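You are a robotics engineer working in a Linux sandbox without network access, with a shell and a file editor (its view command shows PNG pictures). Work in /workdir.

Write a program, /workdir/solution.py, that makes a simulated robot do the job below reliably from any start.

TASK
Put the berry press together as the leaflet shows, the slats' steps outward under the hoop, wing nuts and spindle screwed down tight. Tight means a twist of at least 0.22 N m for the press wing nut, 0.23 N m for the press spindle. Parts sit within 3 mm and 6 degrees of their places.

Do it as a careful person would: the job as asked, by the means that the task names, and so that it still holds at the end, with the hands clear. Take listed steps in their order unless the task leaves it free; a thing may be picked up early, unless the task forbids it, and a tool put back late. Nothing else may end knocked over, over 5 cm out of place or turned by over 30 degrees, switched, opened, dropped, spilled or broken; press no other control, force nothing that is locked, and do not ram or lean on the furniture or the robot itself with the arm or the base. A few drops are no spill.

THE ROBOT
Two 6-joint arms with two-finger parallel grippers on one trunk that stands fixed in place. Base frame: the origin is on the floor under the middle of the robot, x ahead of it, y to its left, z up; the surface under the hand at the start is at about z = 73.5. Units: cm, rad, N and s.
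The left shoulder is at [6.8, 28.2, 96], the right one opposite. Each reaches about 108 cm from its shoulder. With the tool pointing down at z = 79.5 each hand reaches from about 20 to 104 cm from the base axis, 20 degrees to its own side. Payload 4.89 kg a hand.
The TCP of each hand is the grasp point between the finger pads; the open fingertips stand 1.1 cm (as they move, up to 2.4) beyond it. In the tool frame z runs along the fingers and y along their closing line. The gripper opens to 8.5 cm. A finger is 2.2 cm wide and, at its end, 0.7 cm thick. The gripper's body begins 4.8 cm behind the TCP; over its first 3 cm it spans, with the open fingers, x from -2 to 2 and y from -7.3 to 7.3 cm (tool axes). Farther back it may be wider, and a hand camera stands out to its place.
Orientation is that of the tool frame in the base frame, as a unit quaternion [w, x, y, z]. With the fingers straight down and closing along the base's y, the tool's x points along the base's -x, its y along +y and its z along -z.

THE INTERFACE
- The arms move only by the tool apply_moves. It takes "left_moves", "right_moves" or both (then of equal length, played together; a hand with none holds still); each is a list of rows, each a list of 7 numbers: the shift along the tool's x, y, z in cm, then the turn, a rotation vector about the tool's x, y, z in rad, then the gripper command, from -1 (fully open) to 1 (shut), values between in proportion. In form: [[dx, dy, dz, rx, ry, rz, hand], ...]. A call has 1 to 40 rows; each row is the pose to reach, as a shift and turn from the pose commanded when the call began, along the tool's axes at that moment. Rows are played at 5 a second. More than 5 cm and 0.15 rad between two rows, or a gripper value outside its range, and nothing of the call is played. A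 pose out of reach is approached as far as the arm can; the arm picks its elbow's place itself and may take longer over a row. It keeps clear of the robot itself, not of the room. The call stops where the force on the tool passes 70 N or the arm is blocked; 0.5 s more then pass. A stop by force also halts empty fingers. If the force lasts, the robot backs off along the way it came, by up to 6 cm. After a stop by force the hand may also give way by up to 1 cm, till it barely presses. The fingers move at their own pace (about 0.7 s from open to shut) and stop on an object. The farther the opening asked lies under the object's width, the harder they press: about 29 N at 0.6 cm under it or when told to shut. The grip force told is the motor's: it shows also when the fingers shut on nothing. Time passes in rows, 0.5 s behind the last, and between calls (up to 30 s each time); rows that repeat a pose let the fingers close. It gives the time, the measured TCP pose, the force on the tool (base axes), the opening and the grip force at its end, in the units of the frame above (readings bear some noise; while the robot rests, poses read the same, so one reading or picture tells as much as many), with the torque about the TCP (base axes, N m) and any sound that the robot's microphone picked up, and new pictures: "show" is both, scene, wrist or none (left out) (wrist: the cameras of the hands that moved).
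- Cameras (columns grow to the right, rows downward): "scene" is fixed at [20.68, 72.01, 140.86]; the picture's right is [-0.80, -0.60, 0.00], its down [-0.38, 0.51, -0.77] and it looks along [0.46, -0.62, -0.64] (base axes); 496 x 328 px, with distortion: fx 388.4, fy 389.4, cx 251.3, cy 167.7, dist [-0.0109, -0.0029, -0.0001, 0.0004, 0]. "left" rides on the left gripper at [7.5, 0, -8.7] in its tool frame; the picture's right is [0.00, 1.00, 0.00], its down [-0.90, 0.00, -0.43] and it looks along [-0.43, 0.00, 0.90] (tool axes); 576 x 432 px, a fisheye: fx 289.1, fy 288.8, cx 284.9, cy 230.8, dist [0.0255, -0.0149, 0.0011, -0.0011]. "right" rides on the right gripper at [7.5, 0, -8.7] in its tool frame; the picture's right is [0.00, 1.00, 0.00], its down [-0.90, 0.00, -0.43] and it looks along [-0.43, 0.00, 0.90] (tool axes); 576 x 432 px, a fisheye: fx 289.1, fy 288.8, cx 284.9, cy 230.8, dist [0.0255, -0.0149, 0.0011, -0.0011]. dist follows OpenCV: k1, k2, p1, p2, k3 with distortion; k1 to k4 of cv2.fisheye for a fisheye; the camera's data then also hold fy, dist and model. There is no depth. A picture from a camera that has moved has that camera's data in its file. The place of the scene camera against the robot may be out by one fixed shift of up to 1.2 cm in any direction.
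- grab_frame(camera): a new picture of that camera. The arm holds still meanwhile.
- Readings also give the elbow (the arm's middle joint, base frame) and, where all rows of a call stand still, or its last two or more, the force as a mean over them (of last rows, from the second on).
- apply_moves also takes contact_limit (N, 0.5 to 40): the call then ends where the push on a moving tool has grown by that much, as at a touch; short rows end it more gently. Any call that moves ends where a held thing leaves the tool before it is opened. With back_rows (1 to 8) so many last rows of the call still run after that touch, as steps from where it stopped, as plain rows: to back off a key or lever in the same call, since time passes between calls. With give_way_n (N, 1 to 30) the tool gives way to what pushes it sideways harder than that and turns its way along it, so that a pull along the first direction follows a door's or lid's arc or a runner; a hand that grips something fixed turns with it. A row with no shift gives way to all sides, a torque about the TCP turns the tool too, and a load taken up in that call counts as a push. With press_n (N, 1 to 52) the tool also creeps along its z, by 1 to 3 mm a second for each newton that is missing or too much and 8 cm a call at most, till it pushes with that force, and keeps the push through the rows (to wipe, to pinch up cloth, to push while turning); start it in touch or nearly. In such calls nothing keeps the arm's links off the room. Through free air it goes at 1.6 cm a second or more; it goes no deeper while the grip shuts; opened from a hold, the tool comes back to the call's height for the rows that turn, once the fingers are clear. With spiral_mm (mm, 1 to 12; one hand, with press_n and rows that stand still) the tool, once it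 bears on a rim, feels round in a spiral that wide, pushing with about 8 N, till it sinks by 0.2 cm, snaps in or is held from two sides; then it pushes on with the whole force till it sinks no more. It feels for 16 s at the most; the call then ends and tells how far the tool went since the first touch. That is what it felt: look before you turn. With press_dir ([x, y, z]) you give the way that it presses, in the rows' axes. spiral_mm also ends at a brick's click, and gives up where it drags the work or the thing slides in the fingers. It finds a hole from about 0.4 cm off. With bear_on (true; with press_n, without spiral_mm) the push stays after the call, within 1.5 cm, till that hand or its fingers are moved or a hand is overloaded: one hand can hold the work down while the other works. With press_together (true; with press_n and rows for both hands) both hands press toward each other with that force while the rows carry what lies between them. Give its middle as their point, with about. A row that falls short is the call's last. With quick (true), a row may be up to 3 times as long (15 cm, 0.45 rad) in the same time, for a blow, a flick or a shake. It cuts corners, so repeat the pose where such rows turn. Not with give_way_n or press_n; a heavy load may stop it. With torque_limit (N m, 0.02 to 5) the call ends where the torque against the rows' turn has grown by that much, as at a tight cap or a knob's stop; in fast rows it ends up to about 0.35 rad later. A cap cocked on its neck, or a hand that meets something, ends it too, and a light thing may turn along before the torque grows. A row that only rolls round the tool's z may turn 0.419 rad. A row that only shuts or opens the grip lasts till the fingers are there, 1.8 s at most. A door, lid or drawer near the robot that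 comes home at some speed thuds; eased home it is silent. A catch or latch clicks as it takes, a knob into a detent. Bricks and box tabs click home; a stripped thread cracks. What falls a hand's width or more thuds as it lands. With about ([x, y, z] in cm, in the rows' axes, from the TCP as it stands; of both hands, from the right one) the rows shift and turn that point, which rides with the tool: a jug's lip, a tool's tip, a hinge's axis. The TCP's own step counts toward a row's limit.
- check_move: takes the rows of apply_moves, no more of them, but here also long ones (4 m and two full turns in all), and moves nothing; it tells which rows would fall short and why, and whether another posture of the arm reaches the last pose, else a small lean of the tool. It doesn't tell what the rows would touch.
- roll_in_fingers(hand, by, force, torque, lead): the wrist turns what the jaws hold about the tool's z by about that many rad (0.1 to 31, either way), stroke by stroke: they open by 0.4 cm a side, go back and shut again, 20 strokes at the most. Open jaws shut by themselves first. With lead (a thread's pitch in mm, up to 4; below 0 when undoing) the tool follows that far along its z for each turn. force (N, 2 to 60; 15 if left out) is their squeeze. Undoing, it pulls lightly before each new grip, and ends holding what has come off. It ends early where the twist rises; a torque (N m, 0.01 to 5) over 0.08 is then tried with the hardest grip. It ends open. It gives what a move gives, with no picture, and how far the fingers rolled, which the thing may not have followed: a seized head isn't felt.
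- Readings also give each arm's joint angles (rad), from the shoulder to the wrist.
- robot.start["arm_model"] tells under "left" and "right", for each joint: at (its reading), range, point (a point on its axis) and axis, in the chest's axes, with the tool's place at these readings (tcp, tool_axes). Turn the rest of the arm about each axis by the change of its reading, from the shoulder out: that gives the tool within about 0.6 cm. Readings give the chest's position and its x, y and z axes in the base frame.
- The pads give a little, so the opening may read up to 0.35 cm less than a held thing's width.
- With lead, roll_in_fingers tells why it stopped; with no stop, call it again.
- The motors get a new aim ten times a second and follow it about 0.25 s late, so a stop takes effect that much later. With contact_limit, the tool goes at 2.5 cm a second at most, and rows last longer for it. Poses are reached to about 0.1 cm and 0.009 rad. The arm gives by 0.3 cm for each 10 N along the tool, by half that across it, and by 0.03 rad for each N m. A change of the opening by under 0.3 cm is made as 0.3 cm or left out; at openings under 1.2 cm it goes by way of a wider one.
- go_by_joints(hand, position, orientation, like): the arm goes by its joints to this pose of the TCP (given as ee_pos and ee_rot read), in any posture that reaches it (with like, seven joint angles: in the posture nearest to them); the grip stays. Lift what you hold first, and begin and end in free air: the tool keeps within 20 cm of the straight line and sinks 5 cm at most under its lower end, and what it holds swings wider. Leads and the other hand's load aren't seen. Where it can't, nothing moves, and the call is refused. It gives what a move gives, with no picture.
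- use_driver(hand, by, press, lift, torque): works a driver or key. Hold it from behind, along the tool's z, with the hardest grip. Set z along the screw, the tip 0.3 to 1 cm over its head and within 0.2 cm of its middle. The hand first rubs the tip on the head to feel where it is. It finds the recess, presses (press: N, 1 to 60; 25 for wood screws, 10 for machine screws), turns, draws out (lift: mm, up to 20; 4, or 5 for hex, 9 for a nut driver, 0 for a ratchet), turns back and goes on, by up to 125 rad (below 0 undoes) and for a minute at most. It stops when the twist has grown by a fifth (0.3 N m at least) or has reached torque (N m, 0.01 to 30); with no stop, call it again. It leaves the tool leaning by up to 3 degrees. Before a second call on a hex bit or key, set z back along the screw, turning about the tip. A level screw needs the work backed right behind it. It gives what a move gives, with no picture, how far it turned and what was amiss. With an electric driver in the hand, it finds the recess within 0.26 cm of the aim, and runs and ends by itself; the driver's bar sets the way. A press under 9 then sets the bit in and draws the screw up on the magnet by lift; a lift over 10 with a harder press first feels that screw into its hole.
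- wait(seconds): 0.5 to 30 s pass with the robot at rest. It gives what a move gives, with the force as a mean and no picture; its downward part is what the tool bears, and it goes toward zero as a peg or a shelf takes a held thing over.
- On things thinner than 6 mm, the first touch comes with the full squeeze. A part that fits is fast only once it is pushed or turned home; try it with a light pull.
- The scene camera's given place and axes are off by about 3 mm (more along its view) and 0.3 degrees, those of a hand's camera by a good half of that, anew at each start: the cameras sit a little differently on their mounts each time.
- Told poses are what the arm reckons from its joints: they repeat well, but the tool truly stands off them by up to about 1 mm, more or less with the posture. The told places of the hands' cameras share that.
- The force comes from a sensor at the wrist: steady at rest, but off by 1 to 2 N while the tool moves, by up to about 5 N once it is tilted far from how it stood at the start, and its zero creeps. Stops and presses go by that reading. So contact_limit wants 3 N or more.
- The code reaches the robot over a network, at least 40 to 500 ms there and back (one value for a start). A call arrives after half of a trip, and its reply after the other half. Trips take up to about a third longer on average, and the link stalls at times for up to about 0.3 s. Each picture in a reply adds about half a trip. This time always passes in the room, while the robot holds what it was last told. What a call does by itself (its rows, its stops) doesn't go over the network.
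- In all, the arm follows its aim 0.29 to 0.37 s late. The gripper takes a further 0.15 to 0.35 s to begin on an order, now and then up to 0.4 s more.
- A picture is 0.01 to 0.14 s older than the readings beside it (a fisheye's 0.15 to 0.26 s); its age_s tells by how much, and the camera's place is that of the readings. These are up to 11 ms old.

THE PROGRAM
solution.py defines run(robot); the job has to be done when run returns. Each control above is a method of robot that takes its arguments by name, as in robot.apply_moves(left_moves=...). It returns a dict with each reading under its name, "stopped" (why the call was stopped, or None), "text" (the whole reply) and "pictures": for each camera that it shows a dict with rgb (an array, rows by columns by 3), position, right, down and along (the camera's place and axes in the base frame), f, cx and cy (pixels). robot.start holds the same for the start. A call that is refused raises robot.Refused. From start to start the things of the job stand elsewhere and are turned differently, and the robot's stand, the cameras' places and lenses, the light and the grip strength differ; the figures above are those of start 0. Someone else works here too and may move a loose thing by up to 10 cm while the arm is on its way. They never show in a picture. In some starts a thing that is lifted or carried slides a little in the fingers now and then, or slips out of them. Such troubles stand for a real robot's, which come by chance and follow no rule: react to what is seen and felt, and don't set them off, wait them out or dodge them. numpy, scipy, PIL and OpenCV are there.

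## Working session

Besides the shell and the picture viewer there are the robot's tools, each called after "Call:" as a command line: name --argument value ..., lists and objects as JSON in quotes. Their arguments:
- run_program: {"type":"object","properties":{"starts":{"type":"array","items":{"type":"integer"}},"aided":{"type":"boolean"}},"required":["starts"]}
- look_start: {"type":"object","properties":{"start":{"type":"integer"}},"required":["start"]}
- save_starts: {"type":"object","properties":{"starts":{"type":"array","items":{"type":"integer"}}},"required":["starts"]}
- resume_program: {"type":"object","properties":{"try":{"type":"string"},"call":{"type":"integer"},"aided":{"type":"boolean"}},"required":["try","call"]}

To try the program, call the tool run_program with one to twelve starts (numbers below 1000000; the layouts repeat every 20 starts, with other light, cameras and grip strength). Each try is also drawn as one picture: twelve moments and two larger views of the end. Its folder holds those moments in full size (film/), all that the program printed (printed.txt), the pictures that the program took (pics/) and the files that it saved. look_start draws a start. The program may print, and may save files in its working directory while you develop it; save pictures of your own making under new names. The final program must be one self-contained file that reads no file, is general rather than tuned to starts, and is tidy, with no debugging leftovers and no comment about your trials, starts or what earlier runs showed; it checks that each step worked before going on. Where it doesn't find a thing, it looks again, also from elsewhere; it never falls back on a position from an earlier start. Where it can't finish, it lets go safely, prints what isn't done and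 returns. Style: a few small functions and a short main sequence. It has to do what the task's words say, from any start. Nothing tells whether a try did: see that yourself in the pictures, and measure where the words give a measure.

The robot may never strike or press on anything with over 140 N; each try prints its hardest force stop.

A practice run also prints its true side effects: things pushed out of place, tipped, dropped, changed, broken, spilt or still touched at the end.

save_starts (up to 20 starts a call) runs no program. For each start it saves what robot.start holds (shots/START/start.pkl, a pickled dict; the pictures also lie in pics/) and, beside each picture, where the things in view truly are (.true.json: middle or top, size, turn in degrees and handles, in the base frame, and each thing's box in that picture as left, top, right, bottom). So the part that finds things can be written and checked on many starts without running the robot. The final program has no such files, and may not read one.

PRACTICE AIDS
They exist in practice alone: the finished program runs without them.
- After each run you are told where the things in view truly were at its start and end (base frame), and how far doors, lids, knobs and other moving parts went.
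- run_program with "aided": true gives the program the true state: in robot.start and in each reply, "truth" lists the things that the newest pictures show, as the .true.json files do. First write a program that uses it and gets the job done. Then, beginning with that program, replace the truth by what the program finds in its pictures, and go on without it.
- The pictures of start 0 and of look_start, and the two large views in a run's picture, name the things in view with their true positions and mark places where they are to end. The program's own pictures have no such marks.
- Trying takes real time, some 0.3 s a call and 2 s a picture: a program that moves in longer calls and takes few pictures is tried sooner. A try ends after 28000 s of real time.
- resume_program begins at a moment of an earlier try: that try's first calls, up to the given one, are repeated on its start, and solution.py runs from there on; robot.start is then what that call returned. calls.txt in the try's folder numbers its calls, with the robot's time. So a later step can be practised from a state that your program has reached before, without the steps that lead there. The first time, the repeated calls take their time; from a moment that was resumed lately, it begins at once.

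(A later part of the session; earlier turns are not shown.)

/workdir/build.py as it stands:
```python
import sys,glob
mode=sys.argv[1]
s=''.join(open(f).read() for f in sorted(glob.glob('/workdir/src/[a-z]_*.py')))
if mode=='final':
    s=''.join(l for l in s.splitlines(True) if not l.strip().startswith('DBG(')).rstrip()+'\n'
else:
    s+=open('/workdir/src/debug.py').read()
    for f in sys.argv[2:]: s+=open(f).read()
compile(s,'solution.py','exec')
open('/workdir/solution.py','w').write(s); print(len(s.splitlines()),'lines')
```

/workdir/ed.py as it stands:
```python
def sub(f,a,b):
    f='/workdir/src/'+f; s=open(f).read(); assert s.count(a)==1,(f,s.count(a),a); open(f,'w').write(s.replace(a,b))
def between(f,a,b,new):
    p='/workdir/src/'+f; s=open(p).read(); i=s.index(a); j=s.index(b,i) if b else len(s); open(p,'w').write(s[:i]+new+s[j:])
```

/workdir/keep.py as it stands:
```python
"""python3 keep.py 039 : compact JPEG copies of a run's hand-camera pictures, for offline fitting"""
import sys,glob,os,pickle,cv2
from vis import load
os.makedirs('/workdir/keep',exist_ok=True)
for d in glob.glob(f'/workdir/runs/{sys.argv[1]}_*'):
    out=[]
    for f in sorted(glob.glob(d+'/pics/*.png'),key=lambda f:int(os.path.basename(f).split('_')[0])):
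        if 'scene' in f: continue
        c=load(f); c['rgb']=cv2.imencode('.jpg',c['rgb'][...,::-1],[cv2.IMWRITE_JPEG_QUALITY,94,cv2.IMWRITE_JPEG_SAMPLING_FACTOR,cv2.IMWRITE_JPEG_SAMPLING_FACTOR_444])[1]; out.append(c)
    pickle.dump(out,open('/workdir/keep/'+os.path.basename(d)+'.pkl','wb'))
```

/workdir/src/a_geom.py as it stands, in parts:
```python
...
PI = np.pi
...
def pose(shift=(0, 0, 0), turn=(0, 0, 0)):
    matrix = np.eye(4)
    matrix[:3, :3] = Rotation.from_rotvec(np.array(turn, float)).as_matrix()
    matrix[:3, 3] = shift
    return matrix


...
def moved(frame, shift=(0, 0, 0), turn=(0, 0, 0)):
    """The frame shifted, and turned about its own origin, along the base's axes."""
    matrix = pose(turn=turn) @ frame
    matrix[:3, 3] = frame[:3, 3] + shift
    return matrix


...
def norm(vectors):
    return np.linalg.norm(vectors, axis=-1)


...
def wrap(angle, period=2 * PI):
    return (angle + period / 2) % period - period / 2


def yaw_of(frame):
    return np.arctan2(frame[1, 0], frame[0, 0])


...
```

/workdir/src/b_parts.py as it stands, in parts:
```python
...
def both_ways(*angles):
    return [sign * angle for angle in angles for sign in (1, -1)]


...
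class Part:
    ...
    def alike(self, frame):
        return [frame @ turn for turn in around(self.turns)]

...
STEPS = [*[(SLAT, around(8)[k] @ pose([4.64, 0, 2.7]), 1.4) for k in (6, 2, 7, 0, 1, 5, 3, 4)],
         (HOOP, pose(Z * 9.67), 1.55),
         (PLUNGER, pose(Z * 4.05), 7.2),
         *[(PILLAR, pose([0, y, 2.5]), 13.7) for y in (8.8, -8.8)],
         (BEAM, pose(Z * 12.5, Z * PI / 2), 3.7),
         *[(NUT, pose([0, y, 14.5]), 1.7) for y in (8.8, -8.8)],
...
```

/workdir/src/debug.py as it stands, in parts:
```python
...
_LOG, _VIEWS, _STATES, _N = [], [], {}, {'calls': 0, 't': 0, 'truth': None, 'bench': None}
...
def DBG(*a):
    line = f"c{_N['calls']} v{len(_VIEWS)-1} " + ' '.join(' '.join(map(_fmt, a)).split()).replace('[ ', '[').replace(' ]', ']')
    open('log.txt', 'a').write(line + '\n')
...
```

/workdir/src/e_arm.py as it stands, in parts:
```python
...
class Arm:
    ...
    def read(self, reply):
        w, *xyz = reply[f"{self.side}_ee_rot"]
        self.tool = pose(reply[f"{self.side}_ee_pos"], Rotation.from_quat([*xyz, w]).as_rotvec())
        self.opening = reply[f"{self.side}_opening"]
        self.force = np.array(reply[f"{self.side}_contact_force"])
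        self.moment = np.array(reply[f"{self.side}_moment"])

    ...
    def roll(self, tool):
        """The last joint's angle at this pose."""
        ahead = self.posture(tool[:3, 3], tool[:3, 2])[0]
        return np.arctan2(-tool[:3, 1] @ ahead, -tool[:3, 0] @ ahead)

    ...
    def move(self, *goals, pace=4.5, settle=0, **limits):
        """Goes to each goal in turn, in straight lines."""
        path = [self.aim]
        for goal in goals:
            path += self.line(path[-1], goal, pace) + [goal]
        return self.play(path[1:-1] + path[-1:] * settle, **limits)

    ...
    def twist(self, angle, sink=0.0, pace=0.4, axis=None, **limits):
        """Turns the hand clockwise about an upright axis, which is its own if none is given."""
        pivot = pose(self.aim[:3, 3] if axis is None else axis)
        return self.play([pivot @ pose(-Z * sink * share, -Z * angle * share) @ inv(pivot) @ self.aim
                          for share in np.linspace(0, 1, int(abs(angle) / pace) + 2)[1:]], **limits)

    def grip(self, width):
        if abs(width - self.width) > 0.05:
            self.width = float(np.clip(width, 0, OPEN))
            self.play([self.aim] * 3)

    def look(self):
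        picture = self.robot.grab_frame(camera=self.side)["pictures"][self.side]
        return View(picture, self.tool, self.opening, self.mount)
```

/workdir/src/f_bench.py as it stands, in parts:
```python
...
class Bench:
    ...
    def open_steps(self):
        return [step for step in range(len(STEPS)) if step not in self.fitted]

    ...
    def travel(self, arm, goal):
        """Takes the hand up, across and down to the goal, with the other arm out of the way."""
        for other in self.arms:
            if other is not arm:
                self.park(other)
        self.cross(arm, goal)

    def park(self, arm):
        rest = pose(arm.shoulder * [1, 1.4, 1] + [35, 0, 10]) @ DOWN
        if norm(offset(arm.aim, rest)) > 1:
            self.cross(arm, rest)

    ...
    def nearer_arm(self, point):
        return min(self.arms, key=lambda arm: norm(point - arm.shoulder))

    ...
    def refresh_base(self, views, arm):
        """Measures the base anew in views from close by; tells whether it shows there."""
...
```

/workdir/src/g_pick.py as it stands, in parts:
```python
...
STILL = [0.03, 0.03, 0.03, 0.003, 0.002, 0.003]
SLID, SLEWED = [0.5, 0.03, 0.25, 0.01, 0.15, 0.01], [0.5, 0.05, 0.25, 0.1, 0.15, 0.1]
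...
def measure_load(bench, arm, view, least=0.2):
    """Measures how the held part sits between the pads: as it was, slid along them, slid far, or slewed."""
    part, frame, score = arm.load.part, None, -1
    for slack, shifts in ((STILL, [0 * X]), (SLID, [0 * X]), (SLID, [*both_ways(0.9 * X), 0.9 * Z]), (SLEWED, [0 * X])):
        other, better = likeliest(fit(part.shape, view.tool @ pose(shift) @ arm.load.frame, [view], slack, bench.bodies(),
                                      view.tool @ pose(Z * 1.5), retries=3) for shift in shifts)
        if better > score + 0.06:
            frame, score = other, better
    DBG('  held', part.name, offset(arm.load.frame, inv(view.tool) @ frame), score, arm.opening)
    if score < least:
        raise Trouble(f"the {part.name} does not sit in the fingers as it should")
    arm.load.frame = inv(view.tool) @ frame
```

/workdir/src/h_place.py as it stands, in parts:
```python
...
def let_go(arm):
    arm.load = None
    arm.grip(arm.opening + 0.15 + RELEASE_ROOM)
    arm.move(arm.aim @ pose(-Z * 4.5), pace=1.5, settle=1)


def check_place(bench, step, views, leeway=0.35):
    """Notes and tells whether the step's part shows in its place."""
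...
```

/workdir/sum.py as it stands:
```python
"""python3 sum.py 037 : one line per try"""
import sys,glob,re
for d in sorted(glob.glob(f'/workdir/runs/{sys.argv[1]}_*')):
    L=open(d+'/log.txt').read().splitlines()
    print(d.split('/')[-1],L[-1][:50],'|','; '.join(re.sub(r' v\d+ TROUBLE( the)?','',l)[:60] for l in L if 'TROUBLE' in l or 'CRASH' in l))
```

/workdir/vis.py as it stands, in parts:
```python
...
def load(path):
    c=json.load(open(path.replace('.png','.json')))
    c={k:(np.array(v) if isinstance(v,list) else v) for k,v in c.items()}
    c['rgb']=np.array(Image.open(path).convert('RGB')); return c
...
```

```bash
cd /workdir && python3 - <<'EOF'
exec(open('/workdir/ed.py').read())
sub('g_pick.py','''    part, frame, score = arm.load.part, None, -1
    for slack, shifts in ((STILL, [0 * X]), (SLID, [0 * X]), (SLID, [*both_ways(0.9 * X), 0.9 * Z]), (SLEWED, [0 * X])):
''','''    part, frame, score = arm.load.part, None, -1
    near, far = [np.zeros(3)], [0.8 * X, -0.8 * X, 0.9 * Z]
    for slack, shifts in ((STILL, near), (SLID, near), (SLID, far), (SLEWED, near + far)):
''')
import pickle
D=pickle.load(open('runs/039_start10/dbg.pkl','rb'))
t=D['views'][-1]['truth']; print(type(t), len(t))
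for x in (t if isinstance(t,list) else sum([v if isinstance(v,list) else v.get('things',[]) for v in t.values()],[])):
    if 'slat' not in x['name']: print({k:v for k,v in x.items() if k!='box'})
EOF
```

```text
<class 'list'> 16
{'name': 'berry press base', 'centre': [71.7, 6.0, 82.5], 'size': [23.0, 17.8, 16.2], 'yaw': -89.0, 'tilt': 0, 'foot_top_z': [74.4, 90.6]}
{'name': 'basket hoop', 'centre': [61.1, 35.0, 75.9], 'size': [10.8, 16.0, 1.4], 'yaw': 99.0, 'tilt': 0, 'foot_top_z': [75.2, 76.6]}
{'name': 'pressing plunger', 'centre': [77.3, -13.2, 77.5], 'size': [7.6, 7.6, 6.2], 'yaw': 54.0, 'tilt': 0, 'foot_top_z': [74.4, 80.6]}
{'name': 'press pillar', 'centre': [73.0, -2.8, 82.0], 'size': [2.2, 2.2, 10.0], 'yaw': -82.0, 'tilt': 0, 'foot_top_z': [77.0, 87.0]}
{'name': 'press pillar', 'centre': [72.7, 14.9, 82.0], 'size': [2.2, 2.2, 10.0], 'yaw': -58.0, 'tilt': 0, 'foot_top_z': [77.0, 87.0]}
{'name': 'press beam', 'centre': [72.8, 5.9, 88.4], 'size': [22.0, 3.4, 2.8], 'yaw': -89.0, 'tilt': 0, 'foot_top_z': [87.0, 89.8]}
{'name': 'press wing nut', 'centre': [71.0, -26.8, 75.4], 'size': [4.2, 1.8, 2.1], 'yaw': -66.0, 'tilt': 0, 'foot_top_z': [74.4, 76.5]}
{'name': 'press wing nut', 'centre': [72.7, 14.8, 90.0], 'size': [4.2, 1.8, 2.1], 'yaw': -47.0, 'tilt': 0, 'foot_top_z': [89.0, 91.1]}
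```

```bash
cd /workdir && cat > h_tight.py <<'EOF'

_job = _main
def _main(robot):
    _job(robot)
    bench = _N['bench']
    if bench.open_steps(): return
    DBG('JOB DONE')
    for step in (13, 14, 15):
        part = STEPS[step][0]; hold, width, _ = part.holds[0]
        frame = bench.base @ pose(STEPS[step][1][:3, 3], Z * yaw_of(bench.fitted[step]))
        arm = bench.nearer_arm(frame[:3, 3])
        tool = moved(min((f @ hold for f in part.alike(frame)), key=lambda t: abs(arm.roll(t))), Z * 0.1)
        arm.width = width + 2
        bench.travel(arm, moved(tool, Z * 4)); arm.move(tool, pace=1, settle=3)
        idle = arm.moment[2]; arm.grip(0); r0 = arm.roll(arm.tool); out = []
        for k in range(25):
            arm.twist(0.04)
            out.append(f"{r0 - arm.roll(arm.tool):.2f}:{arm.moment[2] - idle:.2f}")
            if arm.moment[2] - idle > 0.3: break
        let_go(arm)
        before = yaw_of(bench.fitted[step]); v = [arm.look()]; bench.refresh_base(v, arm); check_place(bench, step, v)
        DBG('TIGHTCHECK', step, *out, 'turned', wrap(before - yaw_of(bench.fitted.get(step, np.eye(4))), PI))
    for arm in bench.arms: bench.park(arm)
EOF
python3 build.py dev h_tight.py
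```

```text
1445 lines
```

Call:
run_program --starts '[10,15,17,20,22,23,26,11,12,3,7,16]' --aided true

```text
start 10: the program ran to its end; ended at 2361 s after 860 calls; force stops 0; side effects: none; picture: runs/040_start10/film.png
truly, at the start (base frame, cm): berry press base middle [71.7, 5.9, 82.5], turned -89.0 degrees; basket slat middle [72.2, 45.4, 78.6], turned -179.0 degrees; basket slat middle [72.3, 38.6, 78.6], turned -179.0 degrees; basket slat middle [72.4, 31.8, 78.6], turned -179.0 degrees; basket slat middle [72.5, 25.0, 78.6], turned -179.0 degrees; basket slat middle [79.7, 45.5, 78.6], turned -179.0 degrees; basket slat middle [79.8, 38.7, 78.6], turned -179.0 degrees; basket slat middle [79.9, 32.0, 78.6], turned -179.0 degrees; basket slat middle [80.0, 25.2, 78.6], turned -179.0 degrees; basket hoop middle [61.0, 35.0, 75.9], turned 99.0 degrees; pressing plunger middle [77.3, -13.2, 77.5], turned 54.0 degrees; press pillar middle [80.4, -25.9, 79.4], turned -89.0 degrees; press pillar middle [80.5, -32.9, 79.4], turned -89.0 degrees; press beam middle [57.1, -33.1, 76.2], turned 116.0 degrees; press wing nut middle [71.0, -26.8, 75.4], turned -66.0 degrees; press wing nut middle [62.4, -10.8, 75.4], turned -165.0 degrees
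truly, at the end (base frame, cm): berry press base middle [71.6, 5.9, 82.5], turned -89.0 degrees; basket slat middle [72.7, 10.5, 81.3], turned 90.0 degrees; basket slat middle [76.1, 2.7, 81.2], turned -43.0 degrees; basket slat middle [76.0, 9.2, 81.3], turned 45.0 degrees; basket slat middle [69.5, 9.2, 81.3], turned 135.0 degrees; basket slat middle [72.8, 1.3, 81.2], turned -89.0 degrees; basket slat middle [68.1, 5.9, 81.2], turned 179.0 degrees; basket slat middle [77.4, 6.0, 81.2], turned 1.0 degrees; basket slat middle [69.5, 2.6, 81.2], turned -135.0 degrees; basket hoop middle [72.7, 5.8, 84.6], turned 92.0 degrees; pressing plunger middle [72.8, 5.9, 81.5], turned 74.0 degrees; press pillar middle [72.9, -2.9, 82.0], turned -31.0 degrees; press pillar middle [72.6, 14.7, 82.0], turned -7.0 degrees; press beam middle [72.7, 5.9, 88.4], turned -89.0 degrees; press wing nut middle [72.9, -2.8, 90.0], turned 160.0 degrees; press wing nut middle [72.6, 14.8, 90.0], turned -49.0 degrees
Trouble: the slat slipped out of the fingers
Trouble: the hoop does not sit in its place
The press is put together.

start 15: the program ran to its end; ended at 2127 s after 738 calls; force stops 0; side effects: none; picture: runs/040_start15/film.png
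truly, at the start (base frame, cm): berry press base middle [57.6, 4.4, 82.5], turned -90.0 degrees; basket slat middle [58.8, 43.9, 78.6], turned 180.0 degrees; basket slat middle [58.8, 37.1, 78.6], turned 180.0 degrees; basket slat middle [58.8, 30.3, 78.6], turned 180.0 degrees; basket slat middle [58.7, 23.5, 78.6], turned 180.0 degrees; basket slat middle [66.3, 43.9, 78.6], turned 180.0 degrees; basket slat middle [66.3, 37.1, 78.6], turned 180.0 degrees; basket slat middle [66.3, 30.3, 78.6], turned 180.0 degrees; basket slat middle [66.2, 23.5, 78.6], turned 180.0 degrees; basket hoop middle [48.4, 33.1, 75.9], turned 165.0 degrees; pressing plunger middle [65.6, -15.3, 77.5], turned -173.0 degrees; press pillar middle [65.5, -27.6, 79.4], turned -90.0 degrees; press pillar middle [65.5, -34.6, 79.4], turned -90.0 degrees; press beam middle [42.5, -24.5, 76.6], turned -90.0 degrees; press wing nut middle [48.7, -22.3, 75.4], turned 75.0 degrees; press wing nut middle [60.1, -28.3, 75.4], turned 118.0 degrees
truly, at the end (base frame, cm): berry press base middle [57.5, 4.4, 82.5], turned -91.0 degrees; basket slat middle [58.6, 9.1, 81.2], turned 90.0 degrees; basket slat middle [63.2, 4.3, 81.2], turned -2.0 degrees; basket slat middle [55.3, 1.2, 81.2], turned -136.0 degrees; basket slat middle [55.3, 7.7, 81.2], turned 135.0 degrees; basket slat middle [58.5, -0.3, 81.2], turned -92.0 degrees; basket slat middle [61.8, 1.1, 81.2], turned -47.0 degrees; basket slat middle [61.9, 7.7, 81.2], turned 43.0 degrees; basket slat middle [53.9, 4.4, 81.2], turned -179.0 degrees; basket hoop middle [58.6, 4.4, 84.6], turned 89.0 degrees; pressing plunger middle [58.5, 4.5, 81.5], turned -174.0 degrees; press pillar middle [58.4, -4.4, 82.0], turned -30.0 degrees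; press pillar middle [58.7, 13.2, 82.0], turned -9.0 degrees; press beam middle [58.5, 4.5, 88.4], turned -91.0 degrees; press wing nut middle [58.4, -4.4, 90.0], turned -67.0 degrees; press wing nut middle [58.7, 13.2, 90.0], turned 4.0 degrees
Trouble: the slat slipped out of the fingers
Trouble: the hoop slipped out of the fingers
The press is put together.

start 17: the program ran to its end; ended at 1775 s after 685 calls; force stops 0; side effects: none; picture: runs/040_start17/film.png
truly, at the start (base frame, cm): berry press base middle [61.4, -3.5, 82.5], turned -90.0 degrees; basket slat middle [62.5, 36.0, 78.6], turned 180.0 degrees; basket slat middle [62.5, 29.2, 78.6], turned 180.0 degrees; basket slat middle [62.5, 22.4, 78.6], turned 180.0 degrees; basket slat middle [62.5, 15.6, 78.6], turned 180.0 degrees; basket slat middle [70.0, 36.0, 78.6], turned 180.0 degrees; basket slat middle [70.0, 29.2, 78.6], turned 180.0 degrees; basket slat middle [70.0, 22.4, 78.6], turned 180.0 degrees; basket slat middle [70.0, 15.6, 78.6], turned 180.0 degrees; basket hoop middle [50.5, 28.2, 75.9], turned 27.0 degrees; pressing plunger middle [68.0, -26.0, 77.5], turned -90.0 degrees; press pillar middle [69.5, -35.5, 79.4], turned -90.0 degrees; press pillar middle [69.5, -42.5, 79.4], turned -90.0 degrees; press beam middle [46.5, -32.5, 76.6], turned -90.0 degrees; press wing nut middle [51.8, -19.6, 75.4], turned 172.0 degrees; press wing nut middle [53.3, -24.4, 75.4], turned -108.0 degrees
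truly, at the end (base frame, cm): berry press base middle [61.4, -3.5, 82.5], turned -90.0 degrees; basket slat middle [62.5, 1.2, 81.2], turned 90.0 degrees; basket slat middle [59.2, -6.8, 81.2], turned -135.0 degrees; basket slat middle [57.9, -3.5, 81.2], turned 180.0 degrees; basket slat middle [62.5, -8.1, 81.2], turned -91.0 degrees; basket slat middle [65.7, -6.8, 81.2], turned -46.0 degrees; basket slat middle [65.8, -0.3, 81.2], turned 45.0 degrees; basket slat middle [59.3, -0.2, 81.2], turned 135.0 degrees; basket hoop middle [62.5, -3.5, 84.6], turned 90.0 degrees; pressing plunger middle [62.5, -3.4, 81.5], turned -87.0 degrees; press pillar middle [62.5, -12.4, 82.0], turned -17.0 degrees; press pillar middle [62.6, 5.3, 82.0], turned -6.0 degrees; press beam middle [62.5, -3.5, 88.4], turned -90.0 degrees; press wing nut middle [62.5, -12.3, 90.0], turned -28.0 degrees; press wing nut middle [62.5, 5.3, 90.0], turned 119.0 degrees; press spindle middle [62.5, -3.5, 89.2], turned 121.0 degrees
The press is put together.

start 20: the program ran to its end; ended at 1778 s after 682 calls; force stops 0; side effects: none; picture: runs/040_start20/film.png
truly, at the start (base frame, cm): berry press base middle [66.4, 6.5, 82.5], turned -90.0 degrees; basket slat middle [67.5, 46.0, 78.6], turned 180.0 degrees; basket slat middle [67.5, 39.2, 78.6], turned 180.0 degrees; basket slat middle [67.5, 32.4, 78.6], turned 180.0 degrees; basket slat middle [67.5, 25.6, 78.6], turned 180.0 degrees; basket slat middle [75.0, 46.0, 78.6], turned 180.0 degrees; basket slat middle [75.0, 39.2, 78.6], turned 180.0 degrees; basket slat middle [75.0, 32.4, 78.6], turned 180.0 degrees; basket slat middle [75.0, 25.6, 78.6], turned 180.0 degrees; basket hoop middle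 [56.7, 39.2, 75.5], turned 78.0 degrees; pressing plunger middle [73.0, -16.0, 77.5], turned -90.0 degrees; press pillar middle [74.5, -25.5, 79.4], turned -90.0 degrees; press pillar middle [74.5, -32.5, 79.4], turned -90.0 degrees; press beam middle [51.5, -22.5, 76.6], turned -90.0 degrees; press wing nut middle [60.9, -26.4, 75.4], turned 33.0 degrees; press wing nut middle [57.4, -20.7, 75.4], turned -151.0 degrees
truly, at the end (base frame, cm): berry press base middle [66.6, 6.5, 82.5], turned -91.0 degrees; basket slat middle [67.7, 11.1, 81.2], turned 90.0 degrees; basket slat middle [72.3, 6.4, 81.2], turned -2.0 degrees; basket slat middle [64.4, 3.2, 81.2], turned -135.0 degrees; basket slat middle [63.1, 6.5, 81.2], turned 179.0 degrees; basket slat middle [67.6, 1.8, 81.2], turned -90.0 degrees; basket slat middle [70.9, 3.1, 81.2], turned -47.0 degrees; basket slat middle [71.0, 9.6, 81.3], turned 44.0 degrees; basket slat middle [64.5, 9.8, 81.2], turned 134.0 degrees; basket hoop middle [67.7, 6.5, 84.6], turned 88.0 degrees; pressing plunger middle [67.5, 6.4, 81.5], turned -107.0 degrees; press pillar middle [67.5, -2.4, 82.0], turned -93.0 degrees; press pillar middle [67.8, 15.3, 82.0], turned -114.0 degrees; press beam middle [67.7, 6.5, 88.4], turned -91.0 degrees; press wing nut middle [67.5, -2.3, 90.0], turned 163.0 degrees; press wing nut middle [67.9, 15.3, 90.0], turned -7.0 degrees
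Trouble: the hoop is not where it was
The press is put together.

start 22: the program ran to its end; ended at 1862 s after 747 calls; force stops 0; side effects: none; picture: runs/040_start22/film.png
truly, at the start (base frame, cm): berry press base middle [61.9, 5.7, 82.5], turned -91.0 degrees; basket slat middle [63.4, 45.2, 78.6], turned 179.0 degrees; basket slat middle [63.4, 38.4, 78.6], turned 179.0 degrees; basket slat middle [63.3, 31.6, 78.6], turned 179.0 degrees; basket slat middle [63.2, 24.8, 78.6], turned 179.0 degrees; basket slat middle [70.9, 45.1, 78.6], turned 179.0 degrees; basket slat middle [70.9, 38.3, 78.6], turned 179.0 degrees; basket slat middle [70.8, 31.5, 78.6], turned 179.0 degrees; basket slat middle [70.7, 24.7, 78.6], turned 179.0 degrees; basket hoop middle [50.8, 34.8, 75.9], turned -1.0 degrees; pressing plunger middle [69.7, -14.7, 77.5], turned -71.0 degrees; press pillar middle [69.7, -26.4, 79.4], turned -91.0 degrees; press pillar middle [69.6, -33.4, 79.4], turned -91.0 degrees; press beam middle [47.0, -30.5, 76.4], turned -92.0 degrees; press wing nut middle [51.7, -22.8, 75.4], turned -84.0 degrees; press wing nut middle [53.6, -11.3, 75.4], turned -108.0 degrees
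truly, at the end (base frame, cm): berry press base middle [61.9, 5.6, 82.5], turned -91.0 degrees; basket slat middle [63.1, 10.2, 81.2], turned 89.0 degrees; basket slat middle [67.7, 5.5, 81.2], turned -1.0 degrees; basket slat middle [59.8, 2.3, 81.3], turned -134.0 degrees; basket slat middle [58.4, 5.7, 81.2], turned 179.0 degrees; basket slat middle [62.9, 1.0, 81.2], turned -92.0 degrees; basket slat middle [66.4, 8.9, 81.2], turned 44.0 degrees; basket slat middle [59.8, 9.0, 81.2], turned 133.0 degrees; basket hoop middle [63.0, 5.6, 84.6], turned -91.0 degrees; pressing plunger middle [62.9, 5.5, 81.5], turned -27.0 degrees; press pillar middle [62.9, -3.2, 82.0], turned -37.0 degrees; press pillar middle [63.1, 14.4, 82.0], turned -15.0 degrees; press beam middle [63.0, 5.6, 88.4], turned -91.0 degrees; press wing nut middle [63.1, 14.4, 90.0], turned 129.0 degrees; press wing nut middle [62.9, -3.2, 90.0], turned -15.0 degrees; press spindle middle [63.0, 5.6, 89.2], turned 143.0 degrees
Trouble: the plunger is not where it was
Trouble: no hoop was found
The press is put together.

start 23: the program ran to its end; ended at 1981 s after 717 calls; force stops 0; side effects: none; picture: runs/040_start23/film.png
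truly, at the start (base frame, cm): berry press base middle [71.4, 6.5, 82.5], turned -90.0 degrees; basket slat middle [72.5, 46.0, 78.6], turned 180.0 degrees; basket slat middle [72.5, 39.2, 78.6], turned 180.0 degrees; basket slat middle [72.5, 32.4, 78.6], turned 180.0 degrees; basket slat middle [72.5, 25.6, 78.6], turned 180.0 degrees; basket slat middle [80.0, 46.0, 78.6], turned 180.0 degrees; basket slat middle [80.0, 39.2, 78.6], turned 180.0 degrees; basket slat middle [80.0, 32.4, 78.6], turned 180.0 degrees; basket slat middle [80.0, 25.6, 78.6], turned 180.0 degrees; basket hoop middle [61.0, 40.1, 75.7], turned 97.0 degrees; pressing plunger middle [78.0, -16.0, 77.5], turned -90.0 degrees; press pillar middle [79.5, -25.5, 79.4], turned -90.0 degrees; press pillar middle [79.5, -32.5, 79.4], turned -90.0 degrees; press beam middle [56.4, -31.2, 76.3], turned 80.0 degrees; press wing nut middle [62.1, -10.9, 75.4], turned -139.0 degrees; press wing nut middle [63.8, -20.1, 75.4], turned -143.0 degrees
truly, at the end (base frame, cm): berry press base middle [71.3, 6.6, 82.5], turned -90.0 degrees; basket slat middle [72.4, 11.2, 81.2], turned 90.0 degrees; basket slat middle [77.0, 6.5, 81.2], turned -1.0 degrees; basket slat middle [69.1, 3.3, 81.2], turned -136.0 degrees; basket slat middle [67.7, 6.6, 81.2], turned 179.0 degrees; basket slat middle [72.4, 2.0, 81.3], turned -92.0 degrees; basket slat middle [75.6, 3.2, 81.2], turned -44.0 degrees; basket slat middle [75.7, 9.8, 81.2], turned 44.0 degrees; basket slat middle [69.1, 9.9, 81.2], turned 134.0 degrees; basket hoop middle [72.3, 6.5, 84.6], turned 88.0 degrees; pressing plunger middle [72.4, 6.9, 81.5], turned -29.0 degrees; press pillar middle [72.3, -2.2, 82.0], turned -35.0 degrees;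 press pillar middle [72.5, 15.4, 82.0], turned -8.0 degrees; press beam middle [72.4, 6.5, 88.4], turned 90.0 degrees; press wing nut middle [72.3, -2.2, 90.0], turned -16.0 degrees; press wing nut middle [72.5, 15.4, 90.0], turned -51.0 degrees
Trouble: the beam does not sit in its place
The press is put together.

start 26: the program ran to its end; ended at 1675 s after 663 calls; force stops 0; side effects: none; picture: runs/040_start26/film.png
truly, at the start (base frame, cm): berry press base middle [56.9, 8.8, 82.5], turned -91.0 degrees; basket slat middle [58.7, 48.3, 78.6], turned 179.0 degrees; basket slat middle [58.6, 41.5, 78.6], turned 179.0 degrees; basket slat middle [58.5, 34.7, 78.6], turned 179.0 degrees; basket slat middle [58.4, 27.9, 78.6], turned 179.0 degrees; basket slat middle [66.2, 48.2, 78.6], turned 179.0 degrees; basket slat middle [66.1, 41.4, 78.6], turned 179.0 degrees; basket slat middle [66.0, 34.6, 78.6], turned 179.0 degrees; basket slat middle [65.9, 27.8, 78.6], turned 179.0 degrees; basket hoop middle [48.6, 34.3, 75.6], turned -19.0 degrees; pressing plunger middle [61.8, -9.2, 77.5], turned 160.0 degrees; press pillar middle [64.5, -23.3, 79.4], turned -91.0 degrees; press pillar middle [64.4, -30.3, 79.4], turned -91.0 degrees; press beam middle [41.6, -19.9, 76.6], turned -91.0 degrees; press wing nut middle [55.1, -23.5, 75.4], turned -121.0 degrees; press wing nut middle [47.8, -21.2, 75.4], turned 102.0 degrees
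truly, at the end (base frame, cm): berry press base middle [57.0, 8.9, 82.5], turned -92.0 degrees; basket slat middle [58.2, 13.5, 81.2], turned 88.0 degrees; basket slat middle [62.7, 8.8, 81.2], turned -2.0 degrees; basket slat middle [54.7, 5.7, 81.2], turned -137.0 degrees; basket slat middle [53.4, 9.0, 81.2], turned 178.0 degrees; basket slat middle [57.9, 4.3, 81.3], turned -92.0 degrees; basket slat middle [61.3, 5.6, 81.3], turned -47.0 degrees; basket slat middle [61.5, 12.1, 81.2], turned 43.0 degrees; basket slat middle [54.9, 12.3, 81.2], turned 133.0 degrees; basket hoop middle [58.0, 9.0, 84.6], turned -92.0 degrees; pressing plunger middle [58.3, 8.9, 81.5], turned -158.0 degrees; press pillar middle [57.8, 0.0, 82.0], turned -54.0 degrees; press pillar middle [58.3, 17.6, 82.0], turned -9.0 degrees; press beam middle [58.1, 8.9, 88.4], turned -92.0 degrees; press wing nut middle [57.8, 0.1, 90.0], turned -11.0 degrees; press wing nut middle [58.3, 17.7, 90.0], turned -51.0 degrees
The press is put together.

start 11: the program ran to its end; ended at 1499 s after 642 calls; force stops 0; side effects: none; picture: runs/040_start11/film.png
truly, at the start (base frame, cm): berry press base middle [71.4, -3.5, 82.5], turned -90.0 degrees; basket slat middle [72.5, 36.0, 78.6], turned 180.0 degrees; basket slat middle [72.5, 29.2, 78.6], turned 180.0 degrees; basket slat middle [72.5, 22.4, 78.6], turned 180.0 degrees; basket slat middle [72.5, 15.6, 78.6], turned 180.0 degrees; basket slat middle [80.0, 36.0, 78.6], turned 180.0 degrees; basket slat middle [80.0, 29.2, 78.6], turned 180.0 degrees; basket slat middle [80.0, 22.4, 78.6], turned 180.0 degrees; basket slat middle [80.0, 15.6, 78.6], turned 180.0 degrees; basket hoop middle [60.0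, 25.5, 75.9], turned 0.0 degrees; pressing plunger middle [78.0, -26.0, 77.5], turned -90.0 degrees; press pillar middle [79.5, -35.5, 79.4], turned -90.0 degrees; press pillar middle [79.5, -42.5, 79.4], turned -90.0 degrees; press beam middle [56.4, -28.8, 76.5], turned 59.0 degrees; press wing nut middle [75.2, -39.2, 75.4], turned 80.0 degrees; press wing nut middle [70.3, -31.8, 75.4], turned 171.0 degrees
truly, at the end (base frame, cm): berry press base middle [71.3, -3.3, 82.5], turned -91.0 degrees; basket slat middle [72.5, 1.3, 81.2], turned 88.0 degrees; basket slat middle [77.0, -3.3, 81.2], turned 0.0 degrees; basket slat middle [69.0, -6.5, 81.2], turned -136.0 degrees; basket slat middle [67.8, -3.2, 81.2], turned 179.0 degrees; basket slat middle [72.3, -7.9, 81.2], turned -91.0 degrees; basket slat middle [75.6, -6.6, 81.2], turned -46.0 degrees; basket slat middle [75.7, -0.1, 81.2], turned 44.0 degrees; basket slat middle [69.1, 0.0, 81.2], turned 136.0 degrees; basket hoop middle [72.4, -3.2, 84.6], turned 90.0 degrees; pressing plunger middle [72.2, -3.4, 81.5], turned -57.0 degrees; press pillar middle [72.3, -12.2, 82.0], turned -91.0 degrees; press pillar middle [72.5, 5.5, 82.0], turned -33.0 degrees; press beam middle [72.4, -3.4, 88.4], turned 89.0 degrees; press wing nut middle [72.5, 5.5, 90.0], turned 166.0 degrees; press wing nut middle [72.3, -12.1, 90.0], turned -24.0 degrees
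The press is put together.

start 12: the program ran to its end; ended at 2031 s after 834 calls; force stops 0; side effects: none; picture: runs/040_start12/film.png
truly, at the start (base frame, cm): berry press base middle [56.4, 1.5, 82.5], turned -90.0 degrees; basket slat middle [57.5, 41.0, 78.6], turned 180.0 degrees; basket slat middle [57.5, 34.2, 78.6], turned 180.0 degrees; basket slat middle [57.5, 27.4, 78.6], turned 180.0 degrees; basket slat middle [57.5, 20.6, 78.6], turned 180.0 degrees; basket slat middle [65.0, 41.0, 78.6], turned 180.0 degrees; basket slat middle [65.0, 34.2, 78.6], turned 180.0 degrees; basket slat middle [65.0, 27.4, 78.6], turned 180.0 degrees; basket slat middle [65.0, 20.6, 78.6], turned 180.0 degrees; basket hoop middle [45.2, 38.3, 75.6], turned -154.0 degrees; pressing plunger middle [63.0, -21.0, 77.5], turned -90.0 degrees; press pillar middle [64.5, -30.5, 79.4], turned -90.0 degrees; press pillar middle [64.5, -37.5, 79.4], turned -90.0 degrees; press beam middle [41.5, -27.5, 76.6], turned -90.0 degrees; press wing nut middle [47.8, -20.3, 75.4], turned 14.0 degrees; press wing nut middle [59.8, -35.2, 75.4], turned 142.0 degrees
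truly, at the end (base frame, cm): berry press base middle [56.3, 1.5, 82.5], turned -90.0 degrees; basket slat middle [52.8, 1.5, 81.2], turned -180.0 degrees; basket slat middle [57.4, 6.2, 81.2], turned 90.0 degrees; basket slat middle [62.1, 1.6, 81.2], turned 1.0 degrees; basket slat middle [54.2, -1.7, 81.2], turned -134.0 degrees; basket slat middle [54.1, 4.8, 81.2], turned 134.0 degrees; basket slat middle [57.3, -3.1, 81.3], turned -92.0 degrees; basket slat middle [60.7, -1.7, 81.2], turned -44.0 degrees; basket slat middle [60.7, 4.9, 81.2], turned 46.0 degrees; basket hoop middle [57.4, 1.7, 84.6], turned -89.0 degrees; pressing plunger middle [57.4, 1.5, 81.5], turned -31.0 degrees; press pillar middle [57.4, -7.3, 82.0], turned -31.0 degrees; press pillar middle [57.4, 10.4, 82.0], turned -35.0 degrees; press beam middle [57.4, 1.6, 88.4], turned -90.0 degrees; press wing nut middle [57.4, -7.3, 90.0], turned 164.0 degrees; press wing nut middle [57.4, 10.3, 90.0], turned -2.0 degrees
Trouble: the slat does not go all the way down
Trouble: the slat does not go all the way down
Trouble: the slat slipped out of the fingers
Trouble: the hoop does not sit in its place
The press is put together.

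start 3: the program ran to its end; ended at 1451 s after 647 calls; force stops 0; side effects: none; picture: runs/040_start3/film.png
truly, at the start (base frame, cm): berry press base middle [71.4, 6.5, 82.5], turned -90.0 degrees; basket slat middle [72.5, 46.0, 78.6], turned 180.0 degrees; basket slat middle [72.5, 39.2, 78.6], turned 180.0 degrees; basket slat middle [72.5, 32.4, 78.6], turned 180.0 degrees; basket slat middle [72.5, 25.6, 78.6], turned 180.0 degrees; basket slat middle [80.0, 46.0, 78.6], turned 180.0 degrees; basket slat middle [80.0, 39.2, 78.6], turned 180.0 degrees; basket slat middle [80.0, 32.4, 78.6], turned 180.0 degrees; basket slat middle [80.0, 25.6, 78.6], turned 180.0 degrees; basket hoop middle [61.0, 40.1, 75.7], turned 97.0 degrees; pressing plunger middle [78.0, -16.0, 77.5], turned -90.0 degrees; press pillar middle [79.5, -25.5, 79.4], turned -90.0 degrees; press pillar middle [79.5, -32.5, 79.4], turned -90.0 degrees; press beam middle [56.4, -31.2, 76.3], turned 80.0 degrees; press wing nut middle [62.1, -10.9, 75.4], turned -139.0 degrees; press wing nut middle [63.8, -20.1, 75.4], turned -143.0 degrees
truly, at the end (base frame, cm): berry press base middle [71.4, 6.4, 82.5], turned -90.0 degrees; basket slat middle [72.3, 10.9, 81.3], turned 90.0 degrees; basket slat middle [77.1, 6.4, 81.2], turned 1.0 degrees; basket slat middle [69.2, 3.1, 81.2], turned -134.0 degrees; basket slat middle [67.8, 6.5, 81.2], turned 180.0 degrees; basket slat middle [72.5, 1.8, 81.2], turned -89.0 degrees; basket slat middle [75.7, 3.1, 81.2], turned -46.0 degrees; basket slat middle [75.7, 9.7, 81.3], turned 46.0 degrees; basket slat middle [69.2, 9.7, 81.2], turned 135.0 degrees; basket hoop middle [72.3, 6.2, 84.7], turned 92.0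 degrees; pressing plunger middle [72.3, 6.4, 81.5], turned -59.0 degrees; press pillar middle [72.5, -2.4, 82.0], turned -27.0 degrees; press pillar middle [72.4, 15.1, 82.0], turned -33.0 degrees; press beam middle [72.5, 6.3, 88.4], turned 90.0 degrees; press wing nut middle [72.4, -2.4, 90.0], turned -21.0 degrees; press wing nut middle [72.5, 15.2, 90.0], turned -50.0 degrees
The press is put together.

start 7: the program ran to its end; ended at 1874 s after 781 calls; force stops 0; side effects: none; picture: runs/040_start7/film.png
truly, at the start (base frame, cm): berry press base middle [71.4, -3.5, 82.5], turned -90.0 degrees; basket slat middle [72.5, 36.0, 78.6], turned 180.0 degrees; basket slat middle [72.5, 29.2, 78.6], turned 180.0 degrees; basket slat middle [72.5, 22.4, 78.6], turned 180.0 degrees; basket slat middle [72.5, 15.6, 78.6], turned 180.0 degrees; basket slat middle [80.0, 36.0, 78.6], turned 180.0 degrees; basket slat middle [80.0, 29.2, 78.6], turned 180.0 degrees; basket slat middle [80.0, 22.4, 78.6], turned 180.0 degrees; basket slat middle [80.0, 15.6, 78.6], turned 180.0 degrees; basket hoop middle [60.0, 25.5, 75.9], turned 0.0 degrees; pressing plunger middle [80.7, -22.3, 77.5], turned -134.0 degrees; press pillar middle [79.5, -35.5, 79.4], turned -90.0 degrees; press pillar middle [79.5, -42.5, 79.4], turned -90.0 degrees; press beam middle [56.5, -32.5, 76.6], turned -90.0 degrees; press wing nut middle [74.8, -33.7, 75.4], turned -162.0 degrees; press wing nut middle [70.7, -22.3, 75.4], turned -133.0 degrees
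truly, at the end (base frame, cm): berry press base middle [71.4, -3.5, 82.5], turned -90.0 degrees; basket slat middle [72.5, 1.0, 81.3], turned 91.0 degrees; basket slat middle [67.9, -3.5, 81.2], turned -180.0 degrees; basket slat middle [75.7, -0.3, 81.3], turned 46.0 degrees; basket slat middle [69.2, -0.2, 81.2], turned 135.0 degrees; basket slat middle [72.5, -8.2, 81.2], turned -89.0 degrees; basket slat middle [77.1, -3.5, 81.2], turned 1.0 degrees; basket slat middle [69.2, -6.8, 81.2], turned -135.0 degrees; basket hoop middle [72.4, -3.7, 84.6], turned 91.0 degrees; pressing plunger middle [72.4, -3.4, 81.5], turned -144.0 degrees; press pillar middle [72.5, -12.3, 82.0], turned -80.0 degrees; press pillar middle [72.4, 5.3, 82.0], turned -49.0 degrees; press beam middle [72.4, -3.5, 88.4], turned 90.0 degrees; press wing nut middle [72.5, 5.3, 90.0], turned -15.0 degrees; press wing nut middle [72.5, -12.3, 90.0], turned -24.0 degrees; press spindle middle [72.4, -3.5, 89.2], turned 118.0 degrees
Trouble: the slat slipped out of the fingers
solution.py:1271: UserWarning: Gimbal lock detected. Setting third angle to zero since it is not possible to uniquely determine all angles.
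  DBG('PLAN', part.name, plan[0], plan is direct, plan[1] and plan[1].side, *plan[4:])
Trouble: the hoop does not sit in its place
The press is put together.

start 16: the program ran to its end; ended at 1041 s after 329 calls; force stops 0; side effects: none; picture: runs/040_start16/film.png
truly, at the start (base frame, cm): berry press base middle [61.4, 6.5, 82.5], turned -90.0 degrees; basket slat middle [62.5, 46.0, 78.6], turned 180.0 degrees; basket slat middle [62.5, 39.2, 78.6], turned 180.0 degrees; basket slat middle [62.5, 32.4, 78.6], turned 180.0 degrees; basket slat middle [62.5, 25.6, 78.6], turned 180.0 degrees; basket slat middle [70.0, 46.0, 78.6], turned 180.0 degrees; basket slat middle [70.0, 39.2, 78.6], turned 180.0 degrees; basket slat middle [70.0, 32.4, 78.6], turned 180.0 degrees; basket slat middle [70.0, 25.6, 78.6], turned 180.0 degrees; basket hoop middle [50.1, 36.6, 75.9], turned 134.0 degrees; pressing plunger middle [70.5, -13.5, 77.5], turned 137.0 degrees; press pillar middle [69.5, -25.5, 79.4], turned -90.0 degrees; press pillar middle [69.5, -32.5, 79.4], turned -90.0 degrees; press beam middle [46.5, -22.5, 76.6], turned -90.0 degrees; press wing nut middle [57.9, -9.7, 75.4], turned 109.0 degrees; press wing nut middle [55.4, -25.6, 75.4], turned 28.0 degrees
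truly, at the end (base frame, cm): berry press base middle [61.4, 6.5, 82.5], turned -90.0 degrees; basket slat middle [62.5, 11.1, 81.2], turned 90.0 degrees; basket slat middle [67.1, 6.5, 81.2], turned 0.0 degrees; basket slat middle [59.2, 3.2, 81.2], turned -136.0 degrees; basket slat middle [58.2, 21.1, 74.9], turned 6.0 degrees; basket slat middle [62.5, 1.9, 81.2], turned -90.0 degrees; basket slat middle [65.7, 3.2, 81.2], turned -45.0 degrees; basket slat middle [65.7, 9.8, 81.2], turned 45.0 degrees; basket slat middle [59.2, 9.8, 81.2], turned 135.0 degrees; basket hoop middle [50.1, 36.6, 75.9], turned 134.0 degrees; pressing plunger middle [70.5, -13.5, 77.5], turned 137.0 degrees; press pillar middle [69.5, -25.5, 79.4], turned -90.0 degrees; press pillar middle [69.5, -32.5, 79.4], turned -90.0 degrees; press beam middle [46.5, -22.5, 76.6], turned -90.0 degrees; press wing nut middle [57.9, -9.7, 75.4], turned 109.0 degrees; press wing nut middle [55.4, -25.6, 75.4], turned 28.0 degrees
Trouble: the slat slipped out of the fingers
Trouble: the fingers missed the slat
Trouble: no hand gets at the slat
Trouble: the fingers missed the slat
Trouble: no hand gets at the slat
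Trouble: no hand gets at the slat
Not fitted: slat, hoop, plunger, pillar, pillar, beam, wing nut, wing nut, spindle.
```

```bash
cd /workdir; rm keep/039_start{13,21,8,17}.pkl; python3 keep.py 040; du -sh keep; python3 sum.py 040 | cut -c1-500
```

```text
169M	keep
040_start10 c860 v173 END real 6223.33 cpu 895.27 | c89 slat slipped out of the fingers; c293 hoop does not sit in its place
040_start11 c642 v123 END real 3924.68 cpu 337.53 | 
040_start12 c834 v168 END real 5836.69 cpu 1021.87 | c67 slat does not go all the way down; c118 slat does not go all the way down; c119 slat slipped out of the fingers; c358 hoop does not sit in its place
040_start15 c738 v156 END real 5240.09 cpu 731.52 | c167 slat slipped out of the fingers; c268 hoop slipped out of the fingers
040_start16 c329 v114 END real 4654.49 cpu 2065.33 | c190 slat slipped out of the fingers; c220 fingers missed the slat; c245 no hand gets at the slat; c277 fingers missed the slat; c302 no hand gets at the slat; c327 no hand gets at the slat
040_start17 c685 v123 END real 4163.65 cpu 334.32 | 
040_start20 c682 v134 END real 4290.00 cpu 427.77 | c210 hoop is not where it was
040_start22 c747 v158 END real 4327.09 cpu 481.89 | c238 plunger is not where it was; c630 no hoop was found
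040_start23 c717 v141 END real 4634.92 cpu 397.41 | c339 beam does not sit in its place
040_start26 c663 v125 END real 4037.97 cpu 344.69 | 
040_start3 c647 v123 END real 3721.98 cpu 341.45 | 
040_start7 c781 v161 END real 5112.72 cpu 730.99 | c114 slat slipped out of the fingers; c335 hoop does not sit in its place
```

```bash
cd /workdir && cp -r src /tmp/src_040; grep -h TIGHTCHECK runs/040_start{10,11,17,3}/log.txt | cut -d' ' -f4- ; cat > /tmp/t.py <<'EOF'
import pickle,numpy as np,re
for s in (23,26,20,11,3,7,22):
    D=pickle.load(open(f'runs/040_start{s}/dbg.pkl','rb')); L=open(f'runs/040_start{s}/log.txt').read()
    out=[]
    for v,step,rest in re.findall(r'c\d+ v(\d+) placed (\d+) \D+\[([^\]]*)\]',L):
        step=int(step); T=D['views'][int(v)]['truth']
        if step<8: continue
        g=lambda n:[t for t in T if n in t['name']]
        if not g('base'): continue
        b=g('base')[0]; a=np.radians(b['yaw']+90); o=np.array(b['centre'][:2])+1.1*np.array([np.cos(a),np.sin(a)])
        f=lambda n:' '.join(f"{x*10:.0f}" for x in np.array(g(n)[0]['centre'][:2])-o) if g(n) and np.linalg.norm(np.array(g(n)[0]['centre'][:2])-o)<2 else '-'
        e=f"{step}:h[{f('hoop')}]p[{f('plunger')}]"+(f"<{rest}>" if step in(8,9) else '')
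        if e not in out: out.append(e)
    print(s,*out)
EOF
python3 /tmp/t.py
```

```text
13 0.04:0.14 0.08:0.12 0.12:0.10 0.16:0.07 0.20:0.04 0.24:0.03 0.28:0.00 0.32:-0.06 0.36:0.00 0.40:0.10 0.44:0.21 0.48:0.28 0.51:0.34 turned 0.00
14 0.04:0.11 0.08:0.08 0.12:0.08 0.16:0.05 0.20:0.03 0.24:0.02 0.28:-0.01 0.32:-0.06 0.36:0.03 0.40:0.17 0.43:0.25 0.47:0.34 turned 0.00
15 0.03:0.15 0.07:0.13 0.12:0.11 0.16:0.12 0.19:0.30 0.23:0.39 turned 0.03
13 0.03:0.06 0.07:0.06 0.11:0.05 0.16:0.02 0.19:0.01 0.23:0.00 0.28:-0.02 0.31:-0.06 0.35:0.03 0.39:0.11 0.43:0.19 0.47:0.23 0.51:0.35 turned 0.00
14 0.03:0.07 0.08:0.08 0.12:0.02 0.15:0.00 0.20:0.01 0.23:-0.01 0.28:-0.05 0.32:-0.08 0.36:-0.03 0.39:0.05 0.44:0.14 0.47:0.21 0.51:0.26 0.54:0.36 turned 0.03
15 0.03:0.10 0.07:0.09 0.12:0.06 0.16:0.10 0.19:0.24 0.23:0.35 turned 0.07
13 0.03:0.15 0.08:0.12 0.11:0.09 0.16:0.05 0.19:0.03 0.24:0.02 0.27:0.00 0.31:-0.05 0.36:0.00 0.39:0.09 0.43:0.19 0.47:0.20 0.50:0.34 turned 0.01
14 0.04:0.12 0.08:0.10 0.12:0.07 0.16:0.06 0.20:0.02 0.24:0.01 0.28:-0.03 0.32:-0.03 0.36:0.10 0.39:0.21 0.43:0.31 turned 0.00
15 0.04:0.14 0.07:0.25 0.11:0.40 turned 0.02
13 0.03:0.04 0.07:0.04 0.11:0.02 0.15:-0.03 0.19:0.00 0.24:-0.05 0.28:-0.07 0.32:-0.08 0.36:-0.02 0.40:0.09 0.43:0.19 0.48:0.23 0.51:0.26 0.54:0.33 turned 0.04
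14 0.03:0.08 0.08:0.09 0.11:0.07 0.16:0.04 0.20:0.00 0.24:0.02 0.28:-0.01 0.32:-0.04 0.36:0.00 0.39:0.10 0.43:0.18 0.47:0.22 0.51:0.28 0.54:0.44 turned 0.02
15 0.03:0.14 0.08:0.08 0.11:0.09 0.15:0.14 0.18:0.32 turned -0.00
23 8:h[0 0]p[-]<0.03 -0.03 -0.02> 9:h[0 0]p[0 0]<0.02 0.03 -0.05> 10:h[0 0]p[0 0] 11:h[0 0]p[0 0] 12:h[0 0]p[0 0] 8:h[0 0]p[0 0]<0.03 -0.03 -0.05> 13:h[0 0]p[0 0] 14:h[0 0]p[0 0] 15:h[-1 -1]p[0 2] 8:h[-1 -1]p[0 2]<-0.09 -0.08 -0.04> 13:h[-1 -1]p[0 2] 14:h[-1 -1]p[0 3] 15:h[-1 -1]p[0 3]
26 8:h[-1 1]p[-]<-0.12 0.13 -0.05> 9:h[-1 1]p[1 -1]<0.13 -0.1 -0.08> 10:h[-1 2]p[1 -1] 11:h[-1 2]p[1 -1] 12:h[-1 2]p[1 -1] 13:h[-2 1]p[0 -2] 14:h[-1 2]p[1 -1] 15:h[-1 1]p[2 0] 8:h[-1 1]p[2 0]<-0.15 0.13 -0.03> 13:h[-1 1]p[2 0] 14:h[-1 1]p[2 0]
20 8:h[1 0]p[-]<0.07 0.03 0.01> 9:h[1 0]p[-2 0]<-0.12 -0.01 -0.05> 10:h[0 0]p[-2 0] 11:h[0 0]p[-2 0] 12:h[0 0]p[-2 0] 13:h[0 0]p[-2 0] 14:h[0 0]p[-2 0] 15:h[-1 0]p[-2 -1] 8:h[-1 0]p[-2 -1]<-0.06 0.01 -0.01> 13:h[0 0]p[-2 -1] 14:h[-1 0]p[-2 -1] 15:h[0 0]p[-2 -1]
11 8:h[0 1]p[-]<0.02 0.1 -0.13> 9:h[0 1]p[-1 -2]<-0.06 -0.12 -0.04> 10:h[0 1]p[-1 -2] 11:h[0 1]p[-1 -2] 12:h[0 0]p[-1 -2] 13:h[0 0]p[-1 -2] 14:h[0 1]p[-1 -1] 15:h[0 0]p[-2 -1] 8:h[0 0]p[-2 -1]<0. 0.06 -0.09> 13:h[0 0]p[-2 -1] 14:h[0 0]p[-2 -1] 15:h[0 1]p[-2 -1]
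3 8:h[-1 -1]p[-]<-0.05 -0.06 -0.> 9:h[-1 -1]p[-1 -1]<-0.09 -0.03 -0.06> 10:h[-1 -1]p[-1 -1] 11:h[-1 -1]p[-1 -1] 12:h[-1 -2]p[-1 -1] 13:h[-1 -2]p[-1 -1] 14:h[-1 -2]p[-1 0] 15:h[-1 -1]p[-2 0] 8:h[-1 -1]p[-2 0]<-0.12 -0.15 -0.1> 13:h[-2 -2]p[-2 0] 14:h[-2 -2]p[-2 0] 15:h[-2 -2]p[-2 0]
7 8:h[5 0]p[-]<0.44 0.04 0.03> 8:h[5 0]p[-]<0.47 0.07 -0.03> 8:h[0 -3]p[-]<-0.01 -0.22 -0.03> 9:h[-1 -3]p[-2 1]<-0.11 0.12 -0.07> 10:h[-1 -3]p[-2 1] 11:h[-1 -3]p[-2 1] 12:h[-1 -3]p[-2 1] 13:h[0 -2]p[-1 1] 14:h[-1 -2]p[-1 1] 15:h[-1 -2]p[-1 1] 8:h[-1 -2]p[-1 1]<-0.05 -0.2 -0.11> 13:h[-1 -2]p[-1 1]
22 8:h[-1 1]p[-]<-0.04 0.11 0.07> 8:h[-1 1]p[-]<-0.06 0.14 0.02> 9:h[-1 1]p[0 -1]<-0. -0.02 -0.09> 10:h[-1 1]p[0 -1] 11:h[-2 1]p[0 -1] 12:h[-3 2]p[0 -1] 13:h[-3 2]p[0 -1] 14:h[-3 2]p[0 -1] 15:h[-3 2]p[-1 -1] 8:h[-3 2]p[-1 -1]<-0.26 0.21 0.> 8:h[-3 2]p[-1 -1]<-0.28 0.23 -0.04> 8:h[-3 2]p[-1 -1]<-0.26 0.23 -0.02> 8:h[0 1]p[-1 0]<0.01 0.07 -0.07> 8:h[0 1]p[-1 0]<0.01 0.05 -0.02> 13:h[0 1]p[-1 0] 14:h[0 0]p[-1 0] 15:h[0 0]p[-1 -1]
```

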